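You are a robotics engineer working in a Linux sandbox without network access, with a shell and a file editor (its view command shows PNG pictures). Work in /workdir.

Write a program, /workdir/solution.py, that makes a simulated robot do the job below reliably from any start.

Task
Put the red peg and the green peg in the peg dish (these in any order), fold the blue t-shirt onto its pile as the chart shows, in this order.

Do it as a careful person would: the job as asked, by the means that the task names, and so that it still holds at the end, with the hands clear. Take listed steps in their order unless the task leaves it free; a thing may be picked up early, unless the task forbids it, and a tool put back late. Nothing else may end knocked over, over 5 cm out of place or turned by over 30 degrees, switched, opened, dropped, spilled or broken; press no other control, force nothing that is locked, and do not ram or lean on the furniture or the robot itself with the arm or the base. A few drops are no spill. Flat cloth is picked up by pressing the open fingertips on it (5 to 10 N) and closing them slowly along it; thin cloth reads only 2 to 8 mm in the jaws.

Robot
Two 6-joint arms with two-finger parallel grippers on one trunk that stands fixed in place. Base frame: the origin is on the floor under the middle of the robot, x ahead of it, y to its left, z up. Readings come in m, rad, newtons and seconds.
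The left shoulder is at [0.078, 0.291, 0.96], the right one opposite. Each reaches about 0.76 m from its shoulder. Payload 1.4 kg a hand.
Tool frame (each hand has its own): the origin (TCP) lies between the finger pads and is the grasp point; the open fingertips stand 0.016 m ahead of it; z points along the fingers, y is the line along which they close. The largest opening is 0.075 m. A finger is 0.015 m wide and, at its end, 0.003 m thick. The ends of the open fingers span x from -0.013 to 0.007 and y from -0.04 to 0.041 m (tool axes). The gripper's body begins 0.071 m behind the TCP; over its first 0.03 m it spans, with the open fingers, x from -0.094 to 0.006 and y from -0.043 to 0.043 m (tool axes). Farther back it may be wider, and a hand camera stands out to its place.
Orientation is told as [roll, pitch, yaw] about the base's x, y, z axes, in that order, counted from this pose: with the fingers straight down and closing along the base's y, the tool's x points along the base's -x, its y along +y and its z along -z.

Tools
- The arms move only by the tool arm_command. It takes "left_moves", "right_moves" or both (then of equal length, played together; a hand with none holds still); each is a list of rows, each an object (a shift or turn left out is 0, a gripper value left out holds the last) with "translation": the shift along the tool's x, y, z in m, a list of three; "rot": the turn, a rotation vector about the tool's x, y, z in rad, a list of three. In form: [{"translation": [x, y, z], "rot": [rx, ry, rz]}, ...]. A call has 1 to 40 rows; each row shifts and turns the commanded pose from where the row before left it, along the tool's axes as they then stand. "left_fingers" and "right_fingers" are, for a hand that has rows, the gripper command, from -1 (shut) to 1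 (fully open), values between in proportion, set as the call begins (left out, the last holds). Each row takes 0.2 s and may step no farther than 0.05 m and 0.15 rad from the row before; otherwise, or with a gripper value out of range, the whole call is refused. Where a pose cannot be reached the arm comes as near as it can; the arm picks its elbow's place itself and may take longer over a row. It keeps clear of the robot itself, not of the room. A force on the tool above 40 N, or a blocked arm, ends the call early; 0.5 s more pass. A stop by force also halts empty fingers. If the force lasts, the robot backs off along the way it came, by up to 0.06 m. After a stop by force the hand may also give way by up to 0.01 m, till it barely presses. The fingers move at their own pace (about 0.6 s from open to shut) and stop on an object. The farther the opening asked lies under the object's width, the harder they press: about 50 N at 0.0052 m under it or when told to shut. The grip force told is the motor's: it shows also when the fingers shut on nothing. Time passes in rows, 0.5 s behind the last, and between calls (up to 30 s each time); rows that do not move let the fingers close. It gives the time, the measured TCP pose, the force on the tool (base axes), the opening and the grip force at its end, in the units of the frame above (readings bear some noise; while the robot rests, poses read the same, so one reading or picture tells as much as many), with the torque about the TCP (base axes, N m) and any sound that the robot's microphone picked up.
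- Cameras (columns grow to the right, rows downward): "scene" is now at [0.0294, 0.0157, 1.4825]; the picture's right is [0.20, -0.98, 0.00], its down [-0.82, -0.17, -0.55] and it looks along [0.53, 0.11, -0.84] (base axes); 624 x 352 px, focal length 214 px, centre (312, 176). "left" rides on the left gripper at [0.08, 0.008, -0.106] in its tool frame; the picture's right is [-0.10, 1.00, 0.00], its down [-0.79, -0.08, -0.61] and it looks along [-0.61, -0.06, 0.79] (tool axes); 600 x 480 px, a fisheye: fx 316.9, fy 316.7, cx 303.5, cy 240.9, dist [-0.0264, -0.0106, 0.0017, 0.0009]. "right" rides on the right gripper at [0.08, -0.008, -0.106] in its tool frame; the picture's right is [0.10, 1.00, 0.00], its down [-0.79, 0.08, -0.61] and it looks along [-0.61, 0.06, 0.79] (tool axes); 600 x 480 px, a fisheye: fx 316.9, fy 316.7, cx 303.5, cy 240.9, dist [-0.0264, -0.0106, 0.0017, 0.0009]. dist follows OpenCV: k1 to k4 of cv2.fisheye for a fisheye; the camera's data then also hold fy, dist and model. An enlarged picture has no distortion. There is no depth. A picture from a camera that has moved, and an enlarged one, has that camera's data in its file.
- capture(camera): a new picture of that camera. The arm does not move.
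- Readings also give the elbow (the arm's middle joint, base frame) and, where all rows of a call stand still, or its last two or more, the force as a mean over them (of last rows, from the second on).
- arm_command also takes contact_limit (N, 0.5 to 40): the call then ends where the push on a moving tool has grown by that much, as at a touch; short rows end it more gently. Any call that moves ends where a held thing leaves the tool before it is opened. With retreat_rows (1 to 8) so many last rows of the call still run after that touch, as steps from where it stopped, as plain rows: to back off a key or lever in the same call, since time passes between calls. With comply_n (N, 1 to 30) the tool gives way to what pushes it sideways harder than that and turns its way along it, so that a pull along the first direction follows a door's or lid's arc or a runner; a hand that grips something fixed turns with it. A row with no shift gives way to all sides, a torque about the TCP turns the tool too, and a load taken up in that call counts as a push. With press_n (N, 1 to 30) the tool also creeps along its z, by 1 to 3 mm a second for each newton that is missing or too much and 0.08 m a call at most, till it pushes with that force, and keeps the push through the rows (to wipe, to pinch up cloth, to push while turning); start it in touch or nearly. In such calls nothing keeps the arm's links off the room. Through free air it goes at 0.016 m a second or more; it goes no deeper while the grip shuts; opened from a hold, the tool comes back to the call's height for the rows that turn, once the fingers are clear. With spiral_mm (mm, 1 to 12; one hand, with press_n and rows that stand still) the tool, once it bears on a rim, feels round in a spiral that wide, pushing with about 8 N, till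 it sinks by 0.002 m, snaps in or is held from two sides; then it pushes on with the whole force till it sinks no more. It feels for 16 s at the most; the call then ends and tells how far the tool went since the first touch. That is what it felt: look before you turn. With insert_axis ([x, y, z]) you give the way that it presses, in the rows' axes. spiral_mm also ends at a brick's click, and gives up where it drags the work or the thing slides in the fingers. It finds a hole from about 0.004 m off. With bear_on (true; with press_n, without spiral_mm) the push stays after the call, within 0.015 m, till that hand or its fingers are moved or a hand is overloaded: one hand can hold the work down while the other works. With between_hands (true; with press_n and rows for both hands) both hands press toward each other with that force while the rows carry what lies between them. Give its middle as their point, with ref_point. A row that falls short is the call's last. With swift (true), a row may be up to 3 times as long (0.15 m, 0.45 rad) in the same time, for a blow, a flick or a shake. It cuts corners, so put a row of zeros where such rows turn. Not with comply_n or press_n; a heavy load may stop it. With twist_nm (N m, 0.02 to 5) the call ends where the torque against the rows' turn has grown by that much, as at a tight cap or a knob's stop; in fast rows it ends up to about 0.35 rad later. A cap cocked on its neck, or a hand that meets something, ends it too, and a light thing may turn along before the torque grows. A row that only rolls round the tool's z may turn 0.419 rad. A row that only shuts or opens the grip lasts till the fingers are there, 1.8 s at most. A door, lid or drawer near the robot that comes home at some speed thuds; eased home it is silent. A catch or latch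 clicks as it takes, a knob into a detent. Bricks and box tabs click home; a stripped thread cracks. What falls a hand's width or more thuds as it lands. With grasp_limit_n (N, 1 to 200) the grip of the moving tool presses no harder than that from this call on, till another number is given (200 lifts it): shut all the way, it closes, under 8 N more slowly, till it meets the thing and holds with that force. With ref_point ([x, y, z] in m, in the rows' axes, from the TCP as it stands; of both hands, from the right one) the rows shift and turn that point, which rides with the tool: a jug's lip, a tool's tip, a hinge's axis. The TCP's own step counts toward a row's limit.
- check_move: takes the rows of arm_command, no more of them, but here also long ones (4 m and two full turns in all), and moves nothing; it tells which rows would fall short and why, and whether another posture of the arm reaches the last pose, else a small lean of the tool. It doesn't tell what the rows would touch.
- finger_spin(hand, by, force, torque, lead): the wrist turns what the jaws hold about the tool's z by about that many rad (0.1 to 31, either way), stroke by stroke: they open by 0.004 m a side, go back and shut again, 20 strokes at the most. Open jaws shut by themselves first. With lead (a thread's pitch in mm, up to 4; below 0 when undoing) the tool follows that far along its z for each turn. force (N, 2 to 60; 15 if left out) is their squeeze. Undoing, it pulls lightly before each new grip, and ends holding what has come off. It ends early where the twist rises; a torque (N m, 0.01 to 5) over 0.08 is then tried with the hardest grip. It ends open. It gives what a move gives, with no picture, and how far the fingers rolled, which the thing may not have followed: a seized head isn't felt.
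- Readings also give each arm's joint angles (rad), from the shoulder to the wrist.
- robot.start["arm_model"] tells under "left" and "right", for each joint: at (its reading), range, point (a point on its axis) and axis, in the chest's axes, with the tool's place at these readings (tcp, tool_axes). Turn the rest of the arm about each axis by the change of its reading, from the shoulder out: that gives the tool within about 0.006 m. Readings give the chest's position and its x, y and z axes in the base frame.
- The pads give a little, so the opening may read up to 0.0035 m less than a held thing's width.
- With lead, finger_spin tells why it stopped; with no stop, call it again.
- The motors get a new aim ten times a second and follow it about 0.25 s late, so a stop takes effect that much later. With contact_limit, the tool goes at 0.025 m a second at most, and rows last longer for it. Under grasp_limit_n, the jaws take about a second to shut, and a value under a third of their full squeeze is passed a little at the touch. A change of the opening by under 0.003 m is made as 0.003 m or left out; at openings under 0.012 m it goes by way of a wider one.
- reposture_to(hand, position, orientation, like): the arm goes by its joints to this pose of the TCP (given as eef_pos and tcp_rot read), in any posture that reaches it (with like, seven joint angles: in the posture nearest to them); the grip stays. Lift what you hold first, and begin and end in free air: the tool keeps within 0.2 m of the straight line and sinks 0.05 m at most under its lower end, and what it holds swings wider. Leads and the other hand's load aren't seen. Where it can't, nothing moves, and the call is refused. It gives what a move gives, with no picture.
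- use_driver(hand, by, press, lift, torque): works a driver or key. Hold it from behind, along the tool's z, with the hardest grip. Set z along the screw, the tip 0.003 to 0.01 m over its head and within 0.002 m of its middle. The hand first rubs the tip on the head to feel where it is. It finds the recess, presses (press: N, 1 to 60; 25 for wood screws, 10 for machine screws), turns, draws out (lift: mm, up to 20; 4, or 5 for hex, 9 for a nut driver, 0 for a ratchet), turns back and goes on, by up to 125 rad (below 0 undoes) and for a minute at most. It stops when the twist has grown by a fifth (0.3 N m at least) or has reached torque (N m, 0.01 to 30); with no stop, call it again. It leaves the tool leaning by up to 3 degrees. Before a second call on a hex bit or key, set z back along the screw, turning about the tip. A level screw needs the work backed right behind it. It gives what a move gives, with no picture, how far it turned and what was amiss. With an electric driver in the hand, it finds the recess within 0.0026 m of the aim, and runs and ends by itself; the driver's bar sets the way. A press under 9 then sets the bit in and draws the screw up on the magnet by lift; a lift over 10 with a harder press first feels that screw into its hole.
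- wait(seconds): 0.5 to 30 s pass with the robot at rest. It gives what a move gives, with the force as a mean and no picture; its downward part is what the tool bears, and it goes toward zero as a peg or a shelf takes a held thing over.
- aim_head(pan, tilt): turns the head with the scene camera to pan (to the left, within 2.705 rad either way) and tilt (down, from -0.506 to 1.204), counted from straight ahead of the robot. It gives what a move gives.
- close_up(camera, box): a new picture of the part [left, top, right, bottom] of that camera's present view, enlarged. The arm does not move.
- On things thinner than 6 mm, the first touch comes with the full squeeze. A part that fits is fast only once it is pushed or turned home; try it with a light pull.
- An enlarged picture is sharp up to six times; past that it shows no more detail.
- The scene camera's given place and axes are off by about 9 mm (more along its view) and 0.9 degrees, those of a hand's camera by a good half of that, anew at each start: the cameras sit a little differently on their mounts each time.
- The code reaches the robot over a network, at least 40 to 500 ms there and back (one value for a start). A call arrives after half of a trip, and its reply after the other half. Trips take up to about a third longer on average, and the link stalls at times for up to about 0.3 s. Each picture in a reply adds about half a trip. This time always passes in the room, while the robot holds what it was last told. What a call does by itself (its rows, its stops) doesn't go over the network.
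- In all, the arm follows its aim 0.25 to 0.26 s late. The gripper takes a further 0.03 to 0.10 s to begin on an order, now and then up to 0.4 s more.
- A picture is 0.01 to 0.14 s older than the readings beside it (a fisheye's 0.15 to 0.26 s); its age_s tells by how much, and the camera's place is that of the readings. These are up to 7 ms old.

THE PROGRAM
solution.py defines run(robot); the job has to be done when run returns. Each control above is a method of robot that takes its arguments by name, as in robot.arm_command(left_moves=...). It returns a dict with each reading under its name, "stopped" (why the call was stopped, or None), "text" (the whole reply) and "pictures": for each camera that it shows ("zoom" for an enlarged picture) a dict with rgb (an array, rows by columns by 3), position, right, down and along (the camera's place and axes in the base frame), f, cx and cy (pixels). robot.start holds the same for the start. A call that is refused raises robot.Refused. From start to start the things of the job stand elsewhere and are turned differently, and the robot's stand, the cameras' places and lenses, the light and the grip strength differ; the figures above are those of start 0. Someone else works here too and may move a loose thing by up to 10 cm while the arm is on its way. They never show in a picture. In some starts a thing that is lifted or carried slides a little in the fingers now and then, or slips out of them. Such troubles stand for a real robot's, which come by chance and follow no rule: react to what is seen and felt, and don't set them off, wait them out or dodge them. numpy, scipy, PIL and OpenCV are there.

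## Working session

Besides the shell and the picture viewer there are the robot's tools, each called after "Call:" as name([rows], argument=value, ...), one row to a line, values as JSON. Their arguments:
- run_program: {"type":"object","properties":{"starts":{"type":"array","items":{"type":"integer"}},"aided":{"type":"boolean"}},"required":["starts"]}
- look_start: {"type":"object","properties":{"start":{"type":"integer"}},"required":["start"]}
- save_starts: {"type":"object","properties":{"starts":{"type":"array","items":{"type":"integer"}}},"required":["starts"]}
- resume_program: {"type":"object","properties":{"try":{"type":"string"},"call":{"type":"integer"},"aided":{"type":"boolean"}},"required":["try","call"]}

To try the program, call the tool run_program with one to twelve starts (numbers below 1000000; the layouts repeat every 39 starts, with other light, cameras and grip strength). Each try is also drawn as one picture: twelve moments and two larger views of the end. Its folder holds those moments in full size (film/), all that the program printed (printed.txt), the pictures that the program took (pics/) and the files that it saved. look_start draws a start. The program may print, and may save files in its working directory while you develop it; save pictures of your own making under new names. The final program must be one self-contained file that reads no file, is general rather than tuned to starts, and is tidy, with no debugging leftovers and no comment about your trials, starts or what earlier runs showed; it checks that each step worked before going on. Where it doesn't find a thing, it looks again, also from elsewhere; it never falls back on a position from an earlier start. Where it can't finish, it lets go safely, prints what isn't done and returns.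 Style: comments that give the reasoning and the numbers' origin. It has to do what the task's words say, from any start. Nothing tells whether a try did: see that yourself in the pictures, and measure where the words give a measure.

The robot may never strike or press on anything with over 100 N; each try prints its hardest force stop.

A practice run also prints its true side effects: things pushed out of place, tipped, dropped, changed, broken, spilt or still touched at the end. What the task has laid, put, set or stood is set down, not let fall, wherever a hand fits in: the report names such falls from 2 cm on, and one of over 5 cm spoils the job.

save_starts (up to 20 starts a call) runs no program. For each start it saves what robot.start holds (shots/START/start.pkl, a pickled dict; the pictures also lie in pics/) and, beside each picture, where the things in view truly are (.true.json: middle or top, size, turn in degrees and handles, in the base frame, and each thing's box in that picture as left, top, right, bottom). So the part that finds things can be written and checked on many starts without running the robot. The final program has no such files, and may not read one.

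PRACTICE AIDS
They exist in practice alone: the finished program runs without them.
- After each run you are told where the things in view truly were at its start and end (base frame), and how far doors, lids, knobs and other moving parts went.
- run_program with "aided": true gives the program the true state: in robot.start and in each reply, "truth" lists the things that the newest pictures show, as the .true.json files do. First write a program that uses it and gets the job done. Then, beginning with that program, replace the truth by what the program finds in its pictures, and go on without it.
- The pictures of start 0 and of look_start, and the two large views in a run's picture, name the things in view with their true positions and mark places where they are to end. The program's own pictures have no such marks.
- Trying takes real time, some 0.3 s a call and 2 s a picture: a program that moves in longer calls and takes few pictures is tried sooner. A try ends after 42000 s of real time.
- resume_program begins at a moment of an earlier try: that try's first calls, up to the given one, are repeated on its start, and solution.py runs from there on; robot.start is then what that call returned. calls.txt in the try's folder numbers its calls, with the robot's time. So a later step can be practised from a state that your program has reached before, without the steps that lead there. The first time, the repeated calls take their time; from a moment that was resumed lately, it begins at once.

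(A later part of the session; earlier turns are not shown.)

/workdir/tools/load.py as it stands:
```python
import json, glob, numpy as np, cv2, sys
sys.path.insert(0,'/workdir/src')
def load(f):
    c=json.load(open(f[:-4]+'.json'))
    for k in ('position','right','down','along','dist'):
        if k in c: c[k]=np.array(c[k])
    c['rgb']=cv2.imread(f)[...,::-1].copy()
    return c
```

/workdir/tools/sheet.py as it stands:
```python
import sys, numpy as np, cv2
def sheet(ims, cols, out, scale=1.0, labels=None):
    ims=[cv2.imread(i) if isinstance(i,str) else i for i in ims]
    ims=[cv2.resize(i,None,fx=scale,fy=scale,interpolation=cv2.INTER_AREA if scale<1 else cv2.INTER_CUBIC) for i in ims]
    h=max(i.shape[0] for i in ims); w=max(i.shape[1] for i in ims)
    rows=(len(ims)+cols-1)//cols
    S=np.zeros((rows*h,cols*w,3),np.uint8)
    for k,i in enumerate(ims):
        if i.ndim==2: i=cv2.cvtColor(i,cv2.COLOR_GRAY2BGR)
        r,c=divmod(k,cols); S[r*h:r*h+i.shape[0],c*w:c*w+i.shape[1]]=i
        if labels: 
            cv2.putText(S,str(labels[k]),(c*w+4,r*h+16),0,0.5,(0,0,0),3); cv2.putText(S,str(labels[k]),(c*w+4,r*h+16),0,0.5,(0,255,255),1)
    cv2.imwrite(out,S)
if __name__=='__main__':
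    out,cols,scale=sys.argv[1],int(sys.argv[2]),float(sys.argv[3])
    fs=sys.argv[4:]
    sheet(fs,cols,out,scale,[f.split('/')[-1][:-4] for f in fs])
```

```bash
cd /workdir && cat p/a_head.py p/b_kin.py p/c_plan.py
```

```text
"""Put two pegs in their dish, then fold a crumpled t-shirt onto its pile."""
import itertools

import cv2
import numpy as np
from scipy import ndimage, optimize
from scipy.spatial.transform import Rotation

TABLE = 0.74                       # height of the table top, m
UP = np.array([0.0, 0.0, 1.0])
HANDS = ('left', 'right')
LEFT, RIGHT = 0, 1


class Trouble(Exception):
    """A step that could not be done."""


def length(v):
    return np.sqrt(np.einsum('...i,...i', v, v))


def unit(v):
    return v / (length(v)[..., None] + 1e-12)


def heading(angle):
    return np.stack([np.cos(angle), np.sin(angle)], -1)


def bearing(v):
    return np.arctan2(v[..., 1], v[..., 0])


def across(v):
    """The level vector v turned a quarter to the left."""
    return np.stack([-v[..., 1], v[..., 0]], -1)


def wrap(angle, period=2 * np.pi):
    return (angle + period / 2) % period - period / 2


def at_height(xy, z):
    xy = np.asarray(xy)[..., :2]
    return np.concatenate([xy, np.broadcast_to(z, xy.shape[:-1])[..., None]], -1)


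# ---------------------------------------------------------------- kinematics
# The lengths and ranges are those of robot.start["arm_model"], in closed form: a waist,
# three parallel pitch joints, a sideways lean and a roll whose axis misses the TCP.
SIDE = np.array([1.0, -1.0])
WAIST = np.array([[0.06, 0.3, 0.96], [0.06, -0.3, 0.96]])
SHOULDER, UPPER_ARM, FOREARM, WRIST, ELBOW_ZERO = 0.02, 0.264, 0.2523, 0.0739, 0.2401
WRIST_TO_TCP = np.array([0.044, 0.0, 0.1664])
# The ranges less 0.06 rad for corrections; the elbow also stays 0.3 rad short of straight.
JOINT_MIN = np.array([-2.52, -1.47, ELBOW_ZERO + 0.3, -1.47, 0.1, -2.0])
JOINT_MAX = np.array([2.95, 2.0, 2.99, 1.47, 3.04, 2.0])
STIFFNESS = np.array([80.0, 80.0, 80.0, 10.0, 10.0, 10.0])    # N m/rad, torque over lag
DOWN = np.diag([-1.0, 1.0, -1.0])                              # tool axes at roll = pitch = yaw = 0
TIP = 0.016                                                    # fingertips ahead of the TCP
FULL_OPENING = 0.075
# Balls (x, y, z, radius in tool axes) that cover fingers, body, wrist and hand camera.
TOOL_BALLS = np.array(
    [[0, 0, 0, 0.014], [-0.008, 0, -0.025, 0.025], [-0.025, 0, -0.05, 0.035]]
    + [[x, y, -0.085, 0.022] for x in (-0.078, -0.044, -0.01) for y in (-0.028, 0.028)]
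    + [[-0.044, 0, -0.125, 0.034], [-0.044, 0, -0.166, 0.038],
       [0.08, 0, -0.106, 0.018], [0.035, 0, -0.12, 0.018]])
FOREARM_BALLS = np.linspace(0, 1, 5)[:, None]
RADII = np.r_[TOOL_BALLS[:, 3], np.full(len(FOREARM_BALLS), 0.04)]


def forward(hand, q):
    """TCP, tool axes and ball centres for joint angles; hand may be an array of hands."""
    side = SIDE[hand][..., None]
    waist, shoulder, elbow, pitch, lean, roll = np.moveaxis(q, -1, 0)[..., None]
    out = at_height(heading(-(side * waist)[..., 0]), 0.0)

    def link(angle):
        return np.sin(angle) * out + np.cos(angle) * UP

    pitch, lean, roll = shoulder + elbow + pitch, side * (lean - np.pi / 2), -side * roll
    first = WAIST[hand] + SHOULDER * out + UPPER_ARM * link(shoulder)
    forearm = FOREARM * link(shoulder + elbow - ELBOW_ZERO)
    ahead, aside, back = link(pitch), at_height(across(out), 0.0), link(pitch + np.pi / 2)
    z = np.cos(lean) * ahead + np.sin(lean) * aside
    y = np.cos(lean) * aside - np.sin(lean) * ahead
    axes = np.stack([np.cos(roll) * back + np.sin(roll) * y,
                     np.cos(roll) * y - np.sin(roll) * back, z], -1)
    tcp = first + forearm + WRIST * ahead + axes @ WRIST_TO_TCP
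    balls = np.concatenate([tcp[..., None, :] + TOOL_BALLS[:, :3] @ np.swapaxes(axes, -1, -2),
                            first[..., None, :] + FOREARM_BALLS * forearm[..., None, :]], -2)
    return tcp, axes, balls


def inverse(hand, tcp, axes):
    """Joint angles for tool poses; a pose beyond reach gives a straight elbow."""
    side, wrist = SIDE[hand], tcp - axes @ WRIST_TO_TCP - WAIST[hand]
    azimuth, x, z = bearing(wrist), axes[..., 0], axes[..., 2]
    out = at_height(heading(azimuth), 0.0)
    pitch = wrap(np.arctan2(np.sum(z * out, -1), z[..., 2]) - 2.0) + 2.0
    lean = np.arcsin(np.clip(np.sum(z * np.cross(UP, out), -1), -1, 1))
    back = np.cos(pitch)[..., None] * out - np.sin(pitch)[..., None] * UP
    roll = np.arctan2(np.sum(x * np.cross(z, back), -1), np.sum(x * back, -1))
    far = length(wrist[..., :2]) - SHOULDER - WRIST * np.sin(pitch)
    high = wrist[..., 2] - WRIST * np.cos(pitch)
    bend = np.arccos(np.clip((far ** 2 + high ** 2 - UPPER_ARM ** 2 - FOREARM ** 2)
                             / (2 * UPPER_ARM * FOREARM), -1, 1))
    shoulder = np.arctan2(far, high) - np.arctan2(FOREARM * np.sin(bend),
                                                  UPPER_ARM + FOREARM * np.cos(bend))
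    elbow = bend + ELBOW_ZERO
    return np.stack([-side * azimuth, shoulder, elbow, pitch - shoulder - elbow,
                     np.pi / 2 + side * lean, -side * roll], -1)


def tool_axes(yaw, tilt):
    """Fingers down, closing across the direction yaw, their tips tilted toward it."""
    yaw, tilt = np.broadcast_arrays(yaw, tilt)
    toward = at_height(heading(yaw), 0.0)
    y = np.cross(UP, toward)
    z = np.sin(tilt)[..., None] * toward - np.cos(tilt)[..., None] * UP
    return np.stack([np.cross(y, z), y, z], -1)


def pressing(hand, q, force):
    """The joint command that makes the soft arm at q push straight down with that force."""
    probes = forward(hand, q + 1e-4 * np.vstack([np.zeros(6), np.eye(6)]))[0][:, 2]
    return q - force * (probes[1:] - probes[0]) / 1e-4 / STIFFNESS


# ---------------------------------------------------------------- maps and motion planning
CELL = 0.002                                     # side of a map cell, m
MAP_ORIGIN, MAP_SHAPE = np.array([-0.1, -0.9]), (550, 900)     # rows along x, columns along y
MAP_POINTS = MAP_ORIGIN + CELL * np.stack(np.indices(MAP_SHAPE), -1)
PLATE = np.array([[-0.3, -0.41, 0.87], [0.157, 0.41, 0.895]])  # the trunk's shoulder plate
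MARGIN = 0.012                                   # covers the arms' lag and reading errors
BOTH = np.array([LEFT, RIGHT])


def sample(field, xy):
    cells = np.moveaxis((np.asarray(xy)[..., :2] - MAP_ORIGIN) / CELL, -1, 0)
    flat = ndimage.map_coordinates(field, cells.reshape(2, -1), float, order=1, mode='nearest')
    return flat.reshape(cells.shape[1:])


def distance_to(mask):
    """Distance of each map cell from a region, below zero inside it."""
    outside, inside = (cv2.distanceTransform(m.astype(np.uint8), cv2.DIST_L2, 5)
                       for m in (mask == 0, mask != 0))
    return np.clip((outside - inside) * CELL, -1, 1)


def box_distance(excess):
    return length(np.maximum(excess, 0)) + np.minimum(excess.max(-1), 0)


class Room:
    """What the arms keep clear of: table, trunk, and named blocks that stand on the table."""

    def __init__(self):
        self.blocks = {}

    def put(self, name, mask, top):
        self.blocks[name] = (distance_to(mask), top)

    def clearance(self, balls):
        """Free space round each ball; the two finger balls may touch the table."""
        free = box_distance(np.abs(balls - PLATE.mean(0)) - np.ptp(PLATE, axis=0) / 2)
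        free[..., 2:] = np.minimum(free[..., 2:], balls[..., 2:, 2] - TABLE)
        for field, top in self.blocks.values():
            excess = np.stack([sample(field, balls), balls[..., 2] - top], -1)
            free = np.minimum(free, box_distance(excess))
        return free - RADII


def arm_gaps(a, b):
    """Free space between each ball of one arm and each of the other."""
    square = (np.sum(a * a, -1)[..., :, None] + np.sum(b * b, -1)[..., None, :]
              - 2 * a @ np.swapaxes(b, -1, -2))
    return np.sqrt(np.maximum(square, 0)) - RADII[:, None] - RADII


def refine(room, path, fixed, points, axes, pull, twist):
    """Bend a joint path (steps, hands, joints) toward wanted TCPs and axes (Gauss-Newton).

    pull and twist weigh the points and axes; what is marked fixed stays. The weights put
    joint ranges and clearance first, then the points, the axes and smoothness. Returns the
    path and its worst fault in metres: a point missed, or a ball far inside the margin.
    """
    steps = len(path)
    loose = np.repeat(~fixed.ravel(), 6)
    change = np.diff(np.eye(steps), axis=0)
    smooth = np.kron(0.03 ** 2 * change.T @ change, np.diag([1, 1, 1, 0.4, 0.4, 0.3] * 2))
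    probes = 1e-4 * np.vstack([np.zeros(12), np.eye(12)]).reshape(13, 1, 2, 6)

    def errors(q):
        tcp, now, balls = forward(BOTH, q)
        gaps = arm_gaps(balls[..., 0, :, :], balls[..., 1, :, :])
        free = np.minimum(room.clearance(balls), np.stack([gaps.min(-1), gaps.min(-2)], -2))
        turn = (now - axes) * twist[..., None, None]
        return np.concatenate([pull[..., None] * (tcp - points), 2 * np.minimum(free - MARGIN, 0),
                               turn[..., 1], turn[..., 2],
                               2 * (q - np.clip(q, JOINT_MIN, JOINT_MAX))], -1)

    def cost(q):
        return np.sum(errors(q) ** 2) + q.ravel() @ smooth @ q.ravel()

    worst, damping = cost(path), 1e-3
    for _ in range(30):
        error = errors(path + probes).reshape(13, steps, -1)
        slope = np.moveaxis(error[1:] - error[0], 0, 1) / 1e-4
        normal = smooth.copy()
        for k, block in enumerate(slope @ np.swapaxes(slope, 1, 2)):
            normal[12 * k:12 * k + 12, 12 * k:12 * k + 12] += block
        descent = -(slope @ error[0][..., None]).ravel() - smooth @ path.ravel()
        normal, before = normal[np.ix_(loose, loose)], worst
        for _ in range(7):
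            trial = path.copy()
            trial.reshape(-1)[loose] += np.linalg.solve(normal + damping * np.eye(len(normal)),
                                                        descent[loose])
            if (value := cost(trial)) < worst:
                path, worst, damping = trial, value, damping / 4
                break
            damping = damping * 6 + 1e-5
        if before - worst < 0.003 * before:
            break
    path = np.where(fixed[..., None], path, np.clip(path, JOINT_MIN - 0.02, JOINT_MAX + 0.02))
    error = errors(path)
    fault = np.maximum(length(error[..., :3]) * (pull >= 1),
                       -error[..., 3:3 + len(RADII)].min(-1) / 2)
    return path, np.max(fault * ~fixed)


def plan_transit(room, start, goals, height=TABLE + 0.13):
    """A path to joint goals {hand: q} that climbs steeply and crosses above the heap."""
    end = np.array([goals.get(hand, start[hand]) for hand in BOTH])
    share = 0.5 - 0.5 * np.cos(np.linspace(0, np.pi, 14))
    path = start + share[:, None, None] * (end - start)
    points, axes, _ = forward(BOTH, path)
    ramps = [points[k, :, 2] + 3 * length((points - points[k])[..., :2]) for k in (0, -1)]
    points[..., 2] = np.maximum(points[..., 2], np.minimum(height, np.minimum(*ramps)))
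    fixed = np.tile([hand not in goals for hand in BOTH], (len(path), 1))
    fixed[[0, -1]] = True
    weights = np.ones(fixed.shape)
    return refine(room, path, fixed, points, axes, 0.2 * weights, 0.01 * weights)


def plan_carry(room, start, tracks, ends=None, twist=0.012):
    """A path on which TCPs follow {hand: points}, turning as little as they can or to ends."""
    steps = 1 + len(next(iter(tracks.values())))
    path = np.tile(start, (steps, 1, 1))
    points, axes, _ = forward(BOTH, path)
    fixed = np.ones((steps, 2), bool)
    for hand, track in tracks.items():
        points[1:, hand], fixed[1:, hand] = track, False
    for hand, end in (ends or {}).items():
        path[:, hand] = np.linspace(start[hand], end, steps)
        axes[:, hand], fixed[-1, hand] = forward(hand, path[:, hand])[1], True
    weights = np.ones(fixed.shape)
    return refine(room, path, fixed, points, axes, weights, twist * weights)


def grips(room, hand, point, closing, slack, max_tilt):
    """Poses with both fingertips level at a point, best first: their costs and joints.

    closing is the wanted direction of the jaws' travel, and slack how far it may be off.
    """
    off, flip, tilt = (a.ravel() for a in np.meshgrid(
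        np.linspace(-1, 1, 15), (-0.5 * np.pi, 0.5 * np.pi), np.linspace(-1, 1, 13) * max_tilt))
    axes = tool_axes(closing + off * slack + flip, tilt)
    tcp = point - TIP * axes[..., 2] + 0.007 * np.abs(np.sin(tilt))[:, None] * UP
    q = inverse(hand, np.stack([tcp, tcp + 0.04 * UP]), axes)
    spare = np.minimum(q - JOINT_MIN, JOINT_MAX - q).min((0, 2))
    free = room.clearance(forward(hand, q[0])[2]).min(-1)
    cost = (0.5 * off ** 2 + 4 * tilt ** 2 + 0.05 * q[0, :, 5] ** 2
            + 2 * np.maximum(0.15 - spare, 0) + 30 * np.maximum(2 * MARGIN - free, 0))
    order = [k for k in np.argsort(cost) if spare[k] > 0 and free[k] > MARGIN / 2]
    return cost[order], q[0, order]


def best_pair(left, right):
    """The cheapest two grips, one of each hand, that keep the arms apart: cost and joints."""
    if not (len(left[0]) and len(right[0])):
        return np.inf, None
    (cost_l, q_l), (cost_r, q_r) = ([a[::len(a) // 50 + 1] for a in g] for g in (left, right))
    gap = arm_gaps(forward(LEFT, q_l)[2][:, None], forward(RIGHT, q_r)[2]).min((-1, -2))
    cost = np.where(gap > MARGIN, cost_l[:, None] + cost_r + 20 * np.maximum(0.04 - gap, 0), np.inf)
    i, j = np.unravel_index(np.argmin(cost), cost.shape)
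    return cost[i, j], {LEFT: q_l[i], RIGHT: q_r[j]}
```

```bash
cd /workdir && cat p/d_see.py p/e_arms.py
```

```text
# ---------------------------------------------------------------- seeing
class View:
    """One picture: its geometry, and the colour classes of its pixels."""

    def __init__(self, picture):
        self.rgb = np.asarray(picture['rgb'])
        self.position = np.array(picture['position'], float)
        self.axes = np.array([picture[k] for k in ('right', 'down', 'along')], float)
        self.focal = np.array([picture['f'], picture.get('fy', picture['f'])])
        self.centre = np.array([picture['cx'], picture['cy']])
        self.fisheye = picture['dist'] if picture.get('model') == 'fisheye' else None
        # Logarithms of colour ratios do not change with shade; the 6 calms dark pixels.
        red, green, blue = np.moveaxis(
            np.log(cv2.GaussianBlur(self.rgb.astype(np.float32), (0, 0), 0.7) + 6), -1, 0)
        r, b = red - green, blue - green
        self.warmth, self.light = r - b, np.maximum(np.maximum(red, green), blue)
        self.vivid = np.abs(r)
        # Wood reads r = 0 to 0.2 and b = -0.1 to -0.4; each limit is about half way to a thing.
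        lit = self.light > np.log(30)
        self.red = lit & (r + 0.5 * b > 0.25) & (r > 0.35)
        self.green = lit & (r < -0.12) & (b < -0.2) & (r + b < -0.5)
        self.yellow = lit & (b < -0.9) & (np.abs(r - 0.1) < 0.3)
        self.blue = lit & (b - r > 0.42) & (b > 0.08)

    def _radius(self, angle):
        if self.fisheye is None:
            return np.tan(np.minimum(angle, 1.5))
        return angle * np.polyval(np.r_[self.fisheye[::-1], 1], angle ** 2)

    def pixels(self, points):
        local = (points - self.position) @ self.axes.T
        off_axis = length(local[..., :2]) + 1e-9
        scale = self._radius(np.arctan2(off_axis, local[..., 2])) / off_axis
        return self.centre + self.focal * local[..., :2] * scale[..., None]

    def rays(self, pixels):
        offset = (np.asarray(pixels, float) - self.centre) / self.focal
        table = np.linspace(0, 1.4, 400)
        angle = np.interp(length(offset), self._radius(table), table)
        return at_height(unit(offset) * np.sin(angle)[..., None], np.cos(angle)) @ self.axes

    def cast(self, pixels, z):
        """Where the pixels' rays meet the level z."""
        rays = self.rays(pixels)
        return (self.position + rays * (z - self.position[2]) / np.minimum(rays[..., 2:], -0.02))[..., :2]

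    def on_level(self, z, *images, points=MAP_POINTS):
        """Pixel images laid out as maps, as if all they show lay at the level z."""
        where = np.clip(self.pixels(at_height(points, z)), -9, 9999).astype(np.float32)
        maps = [cv2.remap(image.astype(np.float32), where, None, cv2.INTER_LINEAR) for image in images]
        return [m > 0.5 if image.dtype == bool else m for m, image in zip(maps, images)]


def disc(radius):
    return cv2.getStructuringElement(cv2.MORPH_ELLIPSE, (2 * round(radius / CELL) + 1,) * 2)


def grown(mask, by):
    """A map region grown by some metres, or shrunk if they are below zero."""
    return (cv2.dilate if by > 0 else cv2.erode)(mask.astype(np.uint8), disc(abs(by))) > 0


def area(mask):
    return np.count_nonzero(mask) * CELL ** 2


def parts(mask, least):
    """The connected parts of a map region that cover at least some square metres, largest first."""
    _, labels, stats, _ = cv2.connectedComponentsWithStats(mask.astype(np.uint8))
    sizes = stats[1:, cv2.CC_STAT_AREA] * CELL ** 2
    return [labels == k + 1 for k in np.argsort(-sizes) if sizes[k] >= least]


def outline(mask):
    """The outer border of a region's largest part, anticlockwise, in metres."""
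    borders = cv2.findContours(mask.astype(np.uint8), cv2.RETR_EXTERNAL, cv2.CHAIN_APPROX_NONE)[0]
    return MAP_ORIGIN + CELL * max(borders, key=cv2.contourArea)[:, 0, ::-1]


def polygon(corners):
    cells = np.round(16 * (np.asarray(corners) - MAP_ORIGIN) / CELL).astype(np.int32)
    return cv2.fillPoly(np.zeros(MAP_SHAPE, np.uint8), [cells[:, ::-1]], 1, shift=4) > 0


def hull(mask):
    return polygon(cv2.convexHull(MAP_POINTS[mask].astype(np.float32))[:, 0])


def rectangle(mask):
    """Middle, size (short, long) and direction of the long side of the least box round a region."""
    middle, size, degrees = cv2.minAreaRect(MAP_POINTS[mask].astype(np.float32))
    return np.array(middle), np.sort(size), np.radians(degrees + 90 * (size[0] < size[1]))


def cloth_map(view, z=TABLE):
    """Map of the blue cloth, with its print: all that is less warm than wood between blue."""
    blue, warmth, light = view.on_level(z, view.blue, view.warmth, view.light)
    blue = grown(grown(blue, -0.002), 0.002)
    closed = grown(grown(blue, 0.016), -0.016)
    ring = grown(closed, 0.03) & ~closed & (light > np.log(90))
    if not ring.any():
        return blue
    pale = (warmth < np.median(warmth[ring]) - 0.2) & (light > np.log(90))
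    return ndimage.binary_fill_holes(blue | closed & pale)


def find_front(view, things):
    """Map of how far each cell lies behind the table's front edge.

    The edge is the longest straight step from dim to bright that has all things behind it.
    If none shows, the table reaches under the trunk.
    """
    light = cv2.GaussianBlur(view.on_level(TABLE, view.light)[0], (0, 0), 2)
    seen = ~grown((light < np.log(85)) | things, 0.014) & (length(MAP_POINTS - [0.3, 0]) < 0.65)
    slope = np.stack(np.gradient(light), -1)
    seen &= length(slope) > 0.008
    points, slope, held = MAP_POINTS[seen], unit(slope[seen]), MAP_POINTS[things][::20]
    best = (0.3 * 0.004 / CELL ** 2, heading(0.0), 0.1)      # an edge shows for 0.3 m at least
    for inward in heading(np.radians(np.arange(-70, 70, 0.5))):
        along = slope @ inward
        votes, steps = np.histogram(points @ inward, 200, (-0.2, 0.6),
                                    weights=np.sign(along) * (np.abs(along) > 0.95))
        votes = np.convolve(votes, [0.25, 0.5, 0.25], 'same') * (steps[1:] < np.min(held @ inward) + 0.02)
        if votes.max() > best[0]:
            best = (votes.max(), inward, steps[np.argmax(votes) + 1])
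    return MAP_POINTS @ best[1] - best[2]


def find_chart(view, things, depth):
    """Map of the chart, which stands on the table and is less warm in colour than the wood."""
    warmth, light = (cv2.medianBlur(m, 5) for m in view.on_level(TABLE, view.warmth, view.light))
    ring = grown(things, 0.05) & ~grown(things, 0.025) & (depth > 0.02) & (light > np.log(90))
    pale = ((warmth < np.median(warmth[ring]) - 0.12) & (light > np.median(light[ring]) - 0.3)
            & (np.abs(depth - 0.47) < 0.27) & ~grown(things, 0.01) & (length(MAP_POINTS) < 1.0))
    writing = np.abs(cv2.Laplacian(light, cv2.CV_32F))
    found = parts(grown(grown(pale, 0.008), -0.028), 0.004)
    if not found:
        return np.zeros(MAP_SHAPE, bool)
    return hull(grown(max(found, key=lambda part: writing[part].sum()), 0.022))


def find_cloths(view):
    """Maps of the broad blue things within reach, from left to right."""
    blue = cloth_map(view) & (length(MAP_POINTS - [0.1, 0]) < 0.85)
    cores = parts(grown(blue, -0.024), 0.0005)
    found = [grown(core, 0.04) & blue for core in cores if length(MAP_POINTS[core].mean(0)) < 0.85]
    return sorted(found, key=lambda part: -MAP_POINTS[part][:, 1].mean())


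def find_dish(view):
    """Map of the yellow dish at the height of its rim, or None."""
    yellow = grown(grown(view.on_level(TABLE + 0.025, view.yellow)[0], 0.006), -0.006)
    found = parts(yellow & (length(MAP_POINTS) < 1.0), 0.006)
    return hull(found[0]) if found else None


# ---------------------------------------------------------------- the robot
# Each joint trails its command by LAG_BIAS +- LAG_FRICTION (rad), by the way it last turned.
LAG_BIAS = np.array([0.0, 0.003, -0.005, 0.004, -0.001, 0.0])
LAG_FRICTION = np.array([0.004, 0.012, 0.011, 0.008, 0.006, 0.006])
PARK = np.array([inverse(hand, np.array([0.16, 0.47 * SIDE[hand], 1.04]),
                         tool_axes(1.05 * SIDE[hand], 0.2)) for hand in BOTH])


class Body:
    """Arms and cameras: plays joint paths as rows, and takes pictures."""

    def __init__(self, robot):
        self.robot, self.reading, self.room = robot, robot.start, Room()
        self.aim = self.joints()              # what the arms were last told
        self.mounts = ([], [])                # measured errors of the hand cameras' places
        for hand in BOTH:
            self._correct_mount(hand, View(robot.start['pictures'][HANDS[hand]]))

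    def pose(self, hand):
        turn = Rotation.from_euler('xyz', self.reading[HANDS[hand] + '_tcp_rot'])
        return np.array(self.reading[HANDS[hand] + '_eef_pos']), turn.as_matrix() @ DOWN

    def joints(self):
        return np.array([inverse(hand, *self.pose(hand)) for hand in BOTH])

    def tip(self, hand):
        tcp, axes = self.pose(hand)
        return tcp + TIP * axes[:, 2]

    def opening(self, hand):
        return self.reading[HANDS[hand] + '_gripper_width']

    def force(self, hand):
        return np.array(self.reading[HANDS[hand] + '_contact_force'])

    def _send(self, path, hands, opening, **options):
        call = {}
        for hand in hands:
            tcp, axes, _ = forward(hand, np.vstack([self.aim[hand], path[:, hand]]))
            back = np.swapaxes(axes[:-1], 1, 2)
            shifts = (back @ np.diff(tcp, axis=0)[..., None])[..., 0]
            turns = Rotation.from_matrix(back @ axes[1:]).as_rotvec()
            call[HANDS[hand] + '_moves'] = [{'translation': shift, 'rot': turn} for shift, turn
                                            in zip(shifts.tolist(), turns.tolist())]
            if opening is not None:
                call[HANDS[hand] + '_fingers'] = float(2 * opening / FULL_OPENING - 1)
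        self.reading = self.robot.arm_command(**call, **options)
        # After a stop the robot counts on from where the arms are.
        self.aim[hands] = (self.joints() if self.reading['stopped'] else path[-1])[hands]
        return not self.reading['stopped']

    def play(self, path, hands, speed=0.24, opening=None, **options):
        """Follow a joint path that begins where the arms are. False if a stop ended it."""
        hands, path = list(hands), np.array(path)
        path[1:] += LAG_BIAS + LAG_FRICTION * np.tanh(np.diff(path, axis=0) / 0.008)
        path[0] = self.aim
        knots = np.arange(len(path))
        fine = np.linspace(0, knots[-1], 8 * knots[-1] + 1)

        def along(where):
            return np.apply_along_axis(lambda q: np.interp(where, knots, q), 0, path)

        tcp, axes, _ = forward(np.array(hands), along(fine)[:, hands])
        # A row lasts 0.2 s, and may shift 0.05 m and turn 0.15 rad, or three times that if swift.
        swift = speed > 0.245
        shift = length(np.diff(tcp, axis=0)) / (0.2 * speed)
        turn = length(np.diff(axes, axis=0).reshape(len(fine) - 1, -1, 9)) / np.sqrt(2)
        rows = np.r_[0, np.cumsum(np.maximum(shift, turn / (0.3 if swift else 0.14)).max(1) + 1e-6)]
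        path = along(np.interp(np.linspace(0, rows[-1], int(rows[-1]) + 2)[1:], rows, fine))
        if swift:
            options['swift'] = True
        return all(self._send(path[k:k + 40], hands, opening, **options)
                   for k in range(0, len(path), 40))

    def fingers(self, hands, opening, **options):
        self._send(self.aim[None], list(hands), opening, **options)

    def lead(self, tracks, twist=0.1, ends=None, **options):
        """Lead the TCPs through {hand: points}; twist tells how firmly they keep their axes."""
        path, fault = plan_carry(self.room, self.joints(), tracks, ends, twist)
        note('lead fault', fault)  #dev
        return self.play(path, tracks, **options)

    def press(self, targets, force, opening=None):
        """Bring the TCPs down to {hand: point} and push on what is there with about that force.

        The soft arm is commanded past the point; where the surface proves to be lower than
        reckoned, the force falls short and the push is renewed from where the hand has got to.
        """
        tracks = {hand: point + np.outer([0.025, 0.012, 0], UP) for hand, point in targets.items()}
        path, fault = plan_carry(self.room, self.joints(), tracks, twist=0.1)
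        note('press fault', fault)  #dev
        hands = list(targets)
        for _ in range(3):
            pushed = [pressing(hand, path[-1, hand], force) for hand in BOTH]
            self.play([*path, pushed], hands, 0.12, opening)
            hands = [hand for hand in hands if not 0.75 * force < self.force(hand)[2] < force + 6]
            if not hands:
                break
            path = self.joints()[None]

    def transit(self, goals, speed=0.45, **options):
        """Go to joint goals {hand: q} through free air."""
        path, fault = plan_transit(self.room, self.joints(), goals)
        note('transit fault', fault)  #dev
        if fault > 2 * MARGIN:
            raise Trouble('no free way for the arms')
        return self.play(path, goals, speed, **options)

    def park(self, hands=BOTH, **options):
        """Take the hands out of the scene camera's view."""
        away = {hand: PARK[hand] for hand in hands if np.abs(self.aim[hand] - PARK[hand]).max() > 0.1}
        if away:
            self.transit(away, **options)

    def scene(self, region=None):
        """A picture from the head, enlarged to some points on the table if they are given."""
        if region is None:
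            self.wide = View(self.robot.capture(camera='scene')['pictures']['scene'])
            return self.wide
        pixels, size = self.wide.pixels(at_height(region, TABLE)), self.wide.rgb.shape[1::-1]
        box = np.clip([pixels.min(0), pixels.max(0)], 0, size).astype(int)
        return View(self.robot.close_up(camera='scene', box=box.ravel().tolist())['pictures']['zoom'])

    def hand_view(self, hand):
        """A picture from a hand, in which places compare well with that hand's readings."""
        picture = self.robot.capture(camera=HANDS[hand])['pictures'][HANDS[hand]]
        return self._correct_mount(hand, View(picture))

    def _correct_mount(self, hand, view):
        """Shift the camera so that it sees the two fingertips where they are."""
        tcp, axes = self.pose(hand)
        dark = (view.light < np.log(75)) & ~view.blue
        labels = cv2.connectedComponents(cv2.medianBlur(dark.astype(np.uint8), 5))[1]
        column, row = view.pixels(tcp - 0.08 * axes[:, 2]).astype(int)
        gripper = dark & (labels == np.bincount(labels[row - 30:row, column - 40:column + 40].ravel(),
                                                dark[row - 30:row, column - 40:column + 40].ravel()).argmax())
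        view.hidden = cv2.dilate((gripper | (view.light < np.log(16))).astype(np.uint8), np.ones((9, 9))) > 0
        half = self.opening(hand) / 2 + 0.0015
        tips = tcp + np.array([[0.005, -half, TIP], [0.005, half, TIP]]) @ axes.T
        expected, seen = view.pixels(tips), []
        for column, row in expected.astype(int):
            rows, columns = np.nonzero(gripper[row - 45:row + 40, column - 35:column + 35])
            if len(rows) and 0 < rows.min() and np.count_nonzero(rows < rows.min() + 8) < 90:
                seen.append([column - 35 + columns[rows < rows.min() + 3].mean(), row - 45 + rows.min()])
        if half > 0.018 and len(seen) == 2 and length(np.diff(seen - expected, axis=0)[0]) < 16:
            rays = view.rays(seen)
            off_ray = np.eye(3) - rays[:, :, None] * rays[:, None, :]
            self.mounts[hand].append(axes.T @ np.linalg.solve(
                off_ray.sum(0) + 0.02 * np.eye(3), np.einsum('kij,kj', off_ray, tips - view.position)))
            note('mount', hand, self.mounts[hand][-1] * 1000)  #dev
        if self.mounts[hand]:
            view.position += axes @ np.median(self.mounts[hand], 0)
        return view


def shifted(hand, q, by):
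    """The joints for the pose of q moved by a vector."""
    tcp, axes, _ = forward(hand, q)
    return inverse(hand, tcp + by, axes)
```

```bash
cd /workdir && cat p/f_pegs.py tools/dev.py tools/prog.py
```

```text
# ---------------------------------------------------------------- the table and the pegs
PEG_HEIGHT, DISH_FLOOR, DISH_RIM, PILE_TOP = 0.016, TABLE + 0.004, TABLE + 0.03, TABLE + 0.042


class Table:
    """Where things are, as the head camera last saw them with the arms parked."""

    def __init__(self, body):
        self.body = body
        body.park()
        body.robot.aim_head(pan=0.0, tilt=1.0)
        self.depth = self.chart = self.pile = None
        self.survey()

    def survey(self):
        self.body.park()
        view = self.view = self.body.scene()
        cloths, self.dish = find_cloths(view), find_dish(view)
        if not cloths or self.dish is None:
            raise Trouble('the shirt or the dish is not in sight')
        room, things = self.body.room, np.any(cloths + [self.dish], 0)
        if self.depth is None:
            self.depth = find_front(view, things)
            self.chart = find_chart(view, things, self.depth)
            room.put('chart', self.chart, TABLE + 0.27)
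        self.shirt = cloths[0]
        self.pile = hull(cloths[-1]) if len(cloths) > 1 else np.zeros(MAP_SHAPE, bool)
        room.put('pile', self.pile, PILE_TOP)
        room.put('dish', self.dish & ~grown(self.dish, -0.006), DISH_RIM)

    def free_ground(self):
        """Map of the distance to the nearest thing or edge."""
        return np.minimum(distance_to(self.shirt | self.pile | self.dish | self.chart), self.depth)


def find_peg(view, colour, allowed):
    """Middle and direction of the peg of that colour within a map region, or None."""
    mask, vivid, light = view.on_level(TABLE + PEG_HEIGHT / 2, getattr(view, colour), view.vivid, view.light)
    found = parts(grown(grown(mask & allowed, 0.006), -0.006), 0.0003)
    for part in sorted(found, key=lambda part: -np.percentile(vivid[part], 90)):
        middle, size, _ = rectangle(part)
        on_table = np.percentile(light[grown(part, 0.03) & ~part], 75) > np.log(120)
        if size[0] < 0.045 and size[1] < 0.11 and on_table:
            return middle, bearing(np.linalg.eigh(np.cov(MAP_POINTS[part].T))[1][:, 1])
    return None


def peg_route(room, peg, goals, max_tilt):
    """The best hand, and its grips on a peg and at one of some goals (point, direction, slack).

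    Both grips have nearly the same tilt, so that the peg comes down level.
    """
    best = (np.inf, None)
    for hand in BOTH:
        cost, q = grips(room, hand, at_height(peg[0], TABLE), peg[1] + np.pi / 2, 0.25, max_tilt)
        for point, direction, slack in goals if len(q) else []:
            cost_to, q_to = grips(room, hand, point, direction + np.pi / 2, slack, max_tilt)
            tilt, tilt_to = (forward(hand, a)[1][:, 2, 0] for a in (q, q_to))
            total = cost[:, None] + cost_to + np.where(np.abs(tilt[:, None] - tilt_to) < 0.14, 0, np.inf)
            if total.size and total.min() < best[0]:
                i, j = np.unravel_index(np.argmin(total), total.shape)
                best = (total.min(), (hand, q[i], q_to[j]))
    return best[1]


def peg_goals(table, colour):
    """Places for a peg in the dish, and free spots on the way there for a change of hands."""
    middle, _, turn = rectangle(table.dish)
    other = find_peg(table.view, 'green' if colour == 'red' else 'red', grown(table.dish, -0.01))
    # The pegs lie side by side, 0.022 m to either side of the dish's middle.
    ways = turn + np.pi / 2 * np.arange(4)
    if other is not None:
        ways = [min(other[1] + np.pi * np.arange(2),
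                    key=lambda way: across(heading(way)) @ (other[0] - middle))]
    free = MAP_POINTS[(table.free_ground() > 0.06) & (MAP_POINTS[..., 0] > 0.24)][::41]
    spots = free[np.argsort(length(free - [0.3, 0.05]))[:40:4]]
    return ([(at_height(middle + 0.022 * across(heading(way)), DISH_FLOOR), way, 0.5) for way in ways],
            [(at_height(spot, TABLE), 0.0, np.pi / 2) for spot in spots])


def carry_peg(body, table, colour, peg):
    """One try to bring a peg into the dish, or else to where the other hand reaches it."""
    in_dish, on_the_way = peg_goals(table, colour)
    # Look from close by, since the peg may have been moved and the head camera is 0.02 m off.
    for _ in range(3):
        for max_tilt, direct in itertools.product((0.5, 0.75), (True, False)):
            goals = in_dish if direct else [g for g in on_the_way if length(g[0][:2] - peg[0]) > 0.15]
            if route := peg_route(body.room, peg, goals, max_tilt):
                break
        else:
            raise Trouble(f'the {colour} peg is out of reach')
        hand, grip, goal = route
        body.park([1 - hand])
        body.transit({hand: shifted(hand, grip, 0.06 * UP)}, opening=FULL_OPENING)
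        planned, peg = peg, find_peg(body.hand_view(hand), colour, length(MAP_POINTS - peg[0]) < 0.15)
        note('peg', colour, planned, 'hand', hand, 'dish', bool(direct), 'seen', peg)  #dev
        if peg is None:
            return
        if length(peg[0] - planned[0]) < 0.025 and abs(wrap(peg[1] - planned[1], np.pi)) < 0.2:
            break
    low = forward(hand, grip)[0] + at_height(peg[0] - planned[0], 0.0)
    body.press({hand: low}, 5.0, opening=0.042)
    body.fingers([hand], 0.0, grasp_limit_n=25)
    held = 0.008 < body.opening(hand) < 0.024
    if not (body.lead({hand: [low + 0.06 * UP]}, opening=None if held else 0.042) and held
            and body.transit({hand: shifted(hand, goal, 0.06 * UP)}, speed=0.24)):
        return
    low = forward(hand, goal)[0]
    if direct:
        dish = find_dish(body.hand_view(hand))
        note('dish', rectangle(table.dish)[0], dish is not None and rectangle(dish))  #dev
        if dish is not None and rectangle(dish)[1][0] > 0.1:
            low[:2] += rectangle(dish)[0] - rectangle(table.dish)[0]
            body.room.put('dish', dish & ~grown(dish, -0.006), DISH_RIM)
    body.press({hand: low}, 4.0)
    body.fingers([hand], 0.032, grasp_limit_n=200)
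    body.lead({hand: [low + 0.06 * UP]})


def put_pegs(body, table):
    for _ in range(10):
        reach = (table.depth > 0) & (length(MAP_POINTS) < 0.9) & ~table.chart & ~table.pile
        pegs = {colour: find_peg(table.view, colour, reach) for colour in ('red', 'green')}
        loose = [colour for colour, peg in pegs.items()
                 if peg is None or sample(distance_to(table.dish), peg[0]) > -0.008]
        if not loose:
            return
        found = [colour for colour in loose if pegs[colour]]
        if not found:
            raise Trouble(f'the {loose[0]} peg is not in sight')
        carry_peg(body, table, found[0], pegs[found[0]])
        table.survey()
    raise Trouble('the pegs are not in the dish')


# ---- development only
import time as _time, builtins as _b, pickle as _pk, traceback as _tb
np.set_printoptions(precision=3, suppress=True, linewidth=220)
_log = open('log.txt', 'w')
def note(*a): _b.print('   #', *[round(float(x), 4) if isinstance(x, (float, np.floating)) else x for x in a], file=_log, flush=True)
def dump(name, img): cv2.imwrite(name + '.png', img)
class Spy:
    def __init__(s, r): s.r = r; s.start = r.start; s.Refused = r.Refused; s.n = 0; s.body = None; s.truth = r.start.get('truth'); s.cpu = _time.process_time()
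    def __getattr__(s, name):
        def call(**kw):
            t = _time.time(); cpu = _time.process_time() - s.cpu; r = getattr(s.r, name)(**kw); s.n += 1; s.truth = r.get('truth', s.truth)
            hs = [h for h in HANDS if h + '_moves' in kw]
            msg = f"{s.n:3d} t={r.get('t')} cpu {cpu:.1f} real {_time.time() - t:.0f} {name} " + ' '.join(f'{k}={len(v) if "moves" in k else round(v, 2) if isinstance(v, float) else v}' for k, v in kw.items())
            for h in hs: msg += f"\n      {h[0]} p={np.array(r[h + '_eef_pos'])} F={r[h + '_contact_force']} w={r[h + '_gripper_width']}"
            for l in r['text'].split('\n'):
                if l and not l.startswith(('t:', 'chest', 'head', 'left_', 'right_', 'left joints allow', 'right joints allow')) and name not in ('capture', 'close_up'): msg += '\n      !! ' + l[:300]
            _b.print(msg, file=_log, flush=True); s.cpu = _time.process_time(); return r
        return call
def true(body, name='blue t-shirt'):
    return next((t for t in body.robot.truth or [] if t['name'] == name and 'centre' in t), None)
_send0 = Body._send
def _send1(s, path, hands, opening, **o):
    ok = _send0(s, path, hands, opening, **o)
    note('lag mm', *[((s.pose(h)[0] - forward(h, s.aim[h])[0]) * 1000).round(0) for h in hands], 'mrad', *[((s.aim[h] - s.joints()[h]) * 1000).round(0) for h in hands]); return ok
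Body._send = _send1
def run(robot):
    try: main(Spy(robot))
    except Exception: note(_tb.format_exc())
import glob,sys,json,numpy as np,cv2
sys.path.insert(0,'/workdir/tools')
from load import load
from sheet import sheet
np.set_printoptions(precision=3,suppress=True,linewidth=200)
def source(upto='z'): return ''.join(open(f).read() for f in sorted(glob.glob('/workdir/p/[a-z]_*.py')) if f.split('/')[-1][0]<=upto)
def use(g,upto='z'): exec(compile(source(upto),'prog','exec'),g)
def things(n): return sum((json.load(open(f'/workdir/shots/{n%39}/pics/000_{c}.true.json'))['things'] for c in ('scene','left','right')),[])
def clear():
    out={}
    for d in sorted(glob.glob('/workdir/runs/005*')+glob.glob('/workdir/runs/009*')):
        out[int(d.split('start')[1])]=sorted(glob.glob(d+'/pics/*_scene.png'))[1]
    return out
def show(m): 
    m=m if m.ndim==3 else np.repeat(m[...,None].astype(np.uint8)*255,3,2)
    return np.ascontiguousarray(m[::-1,::-1,::-1])
```

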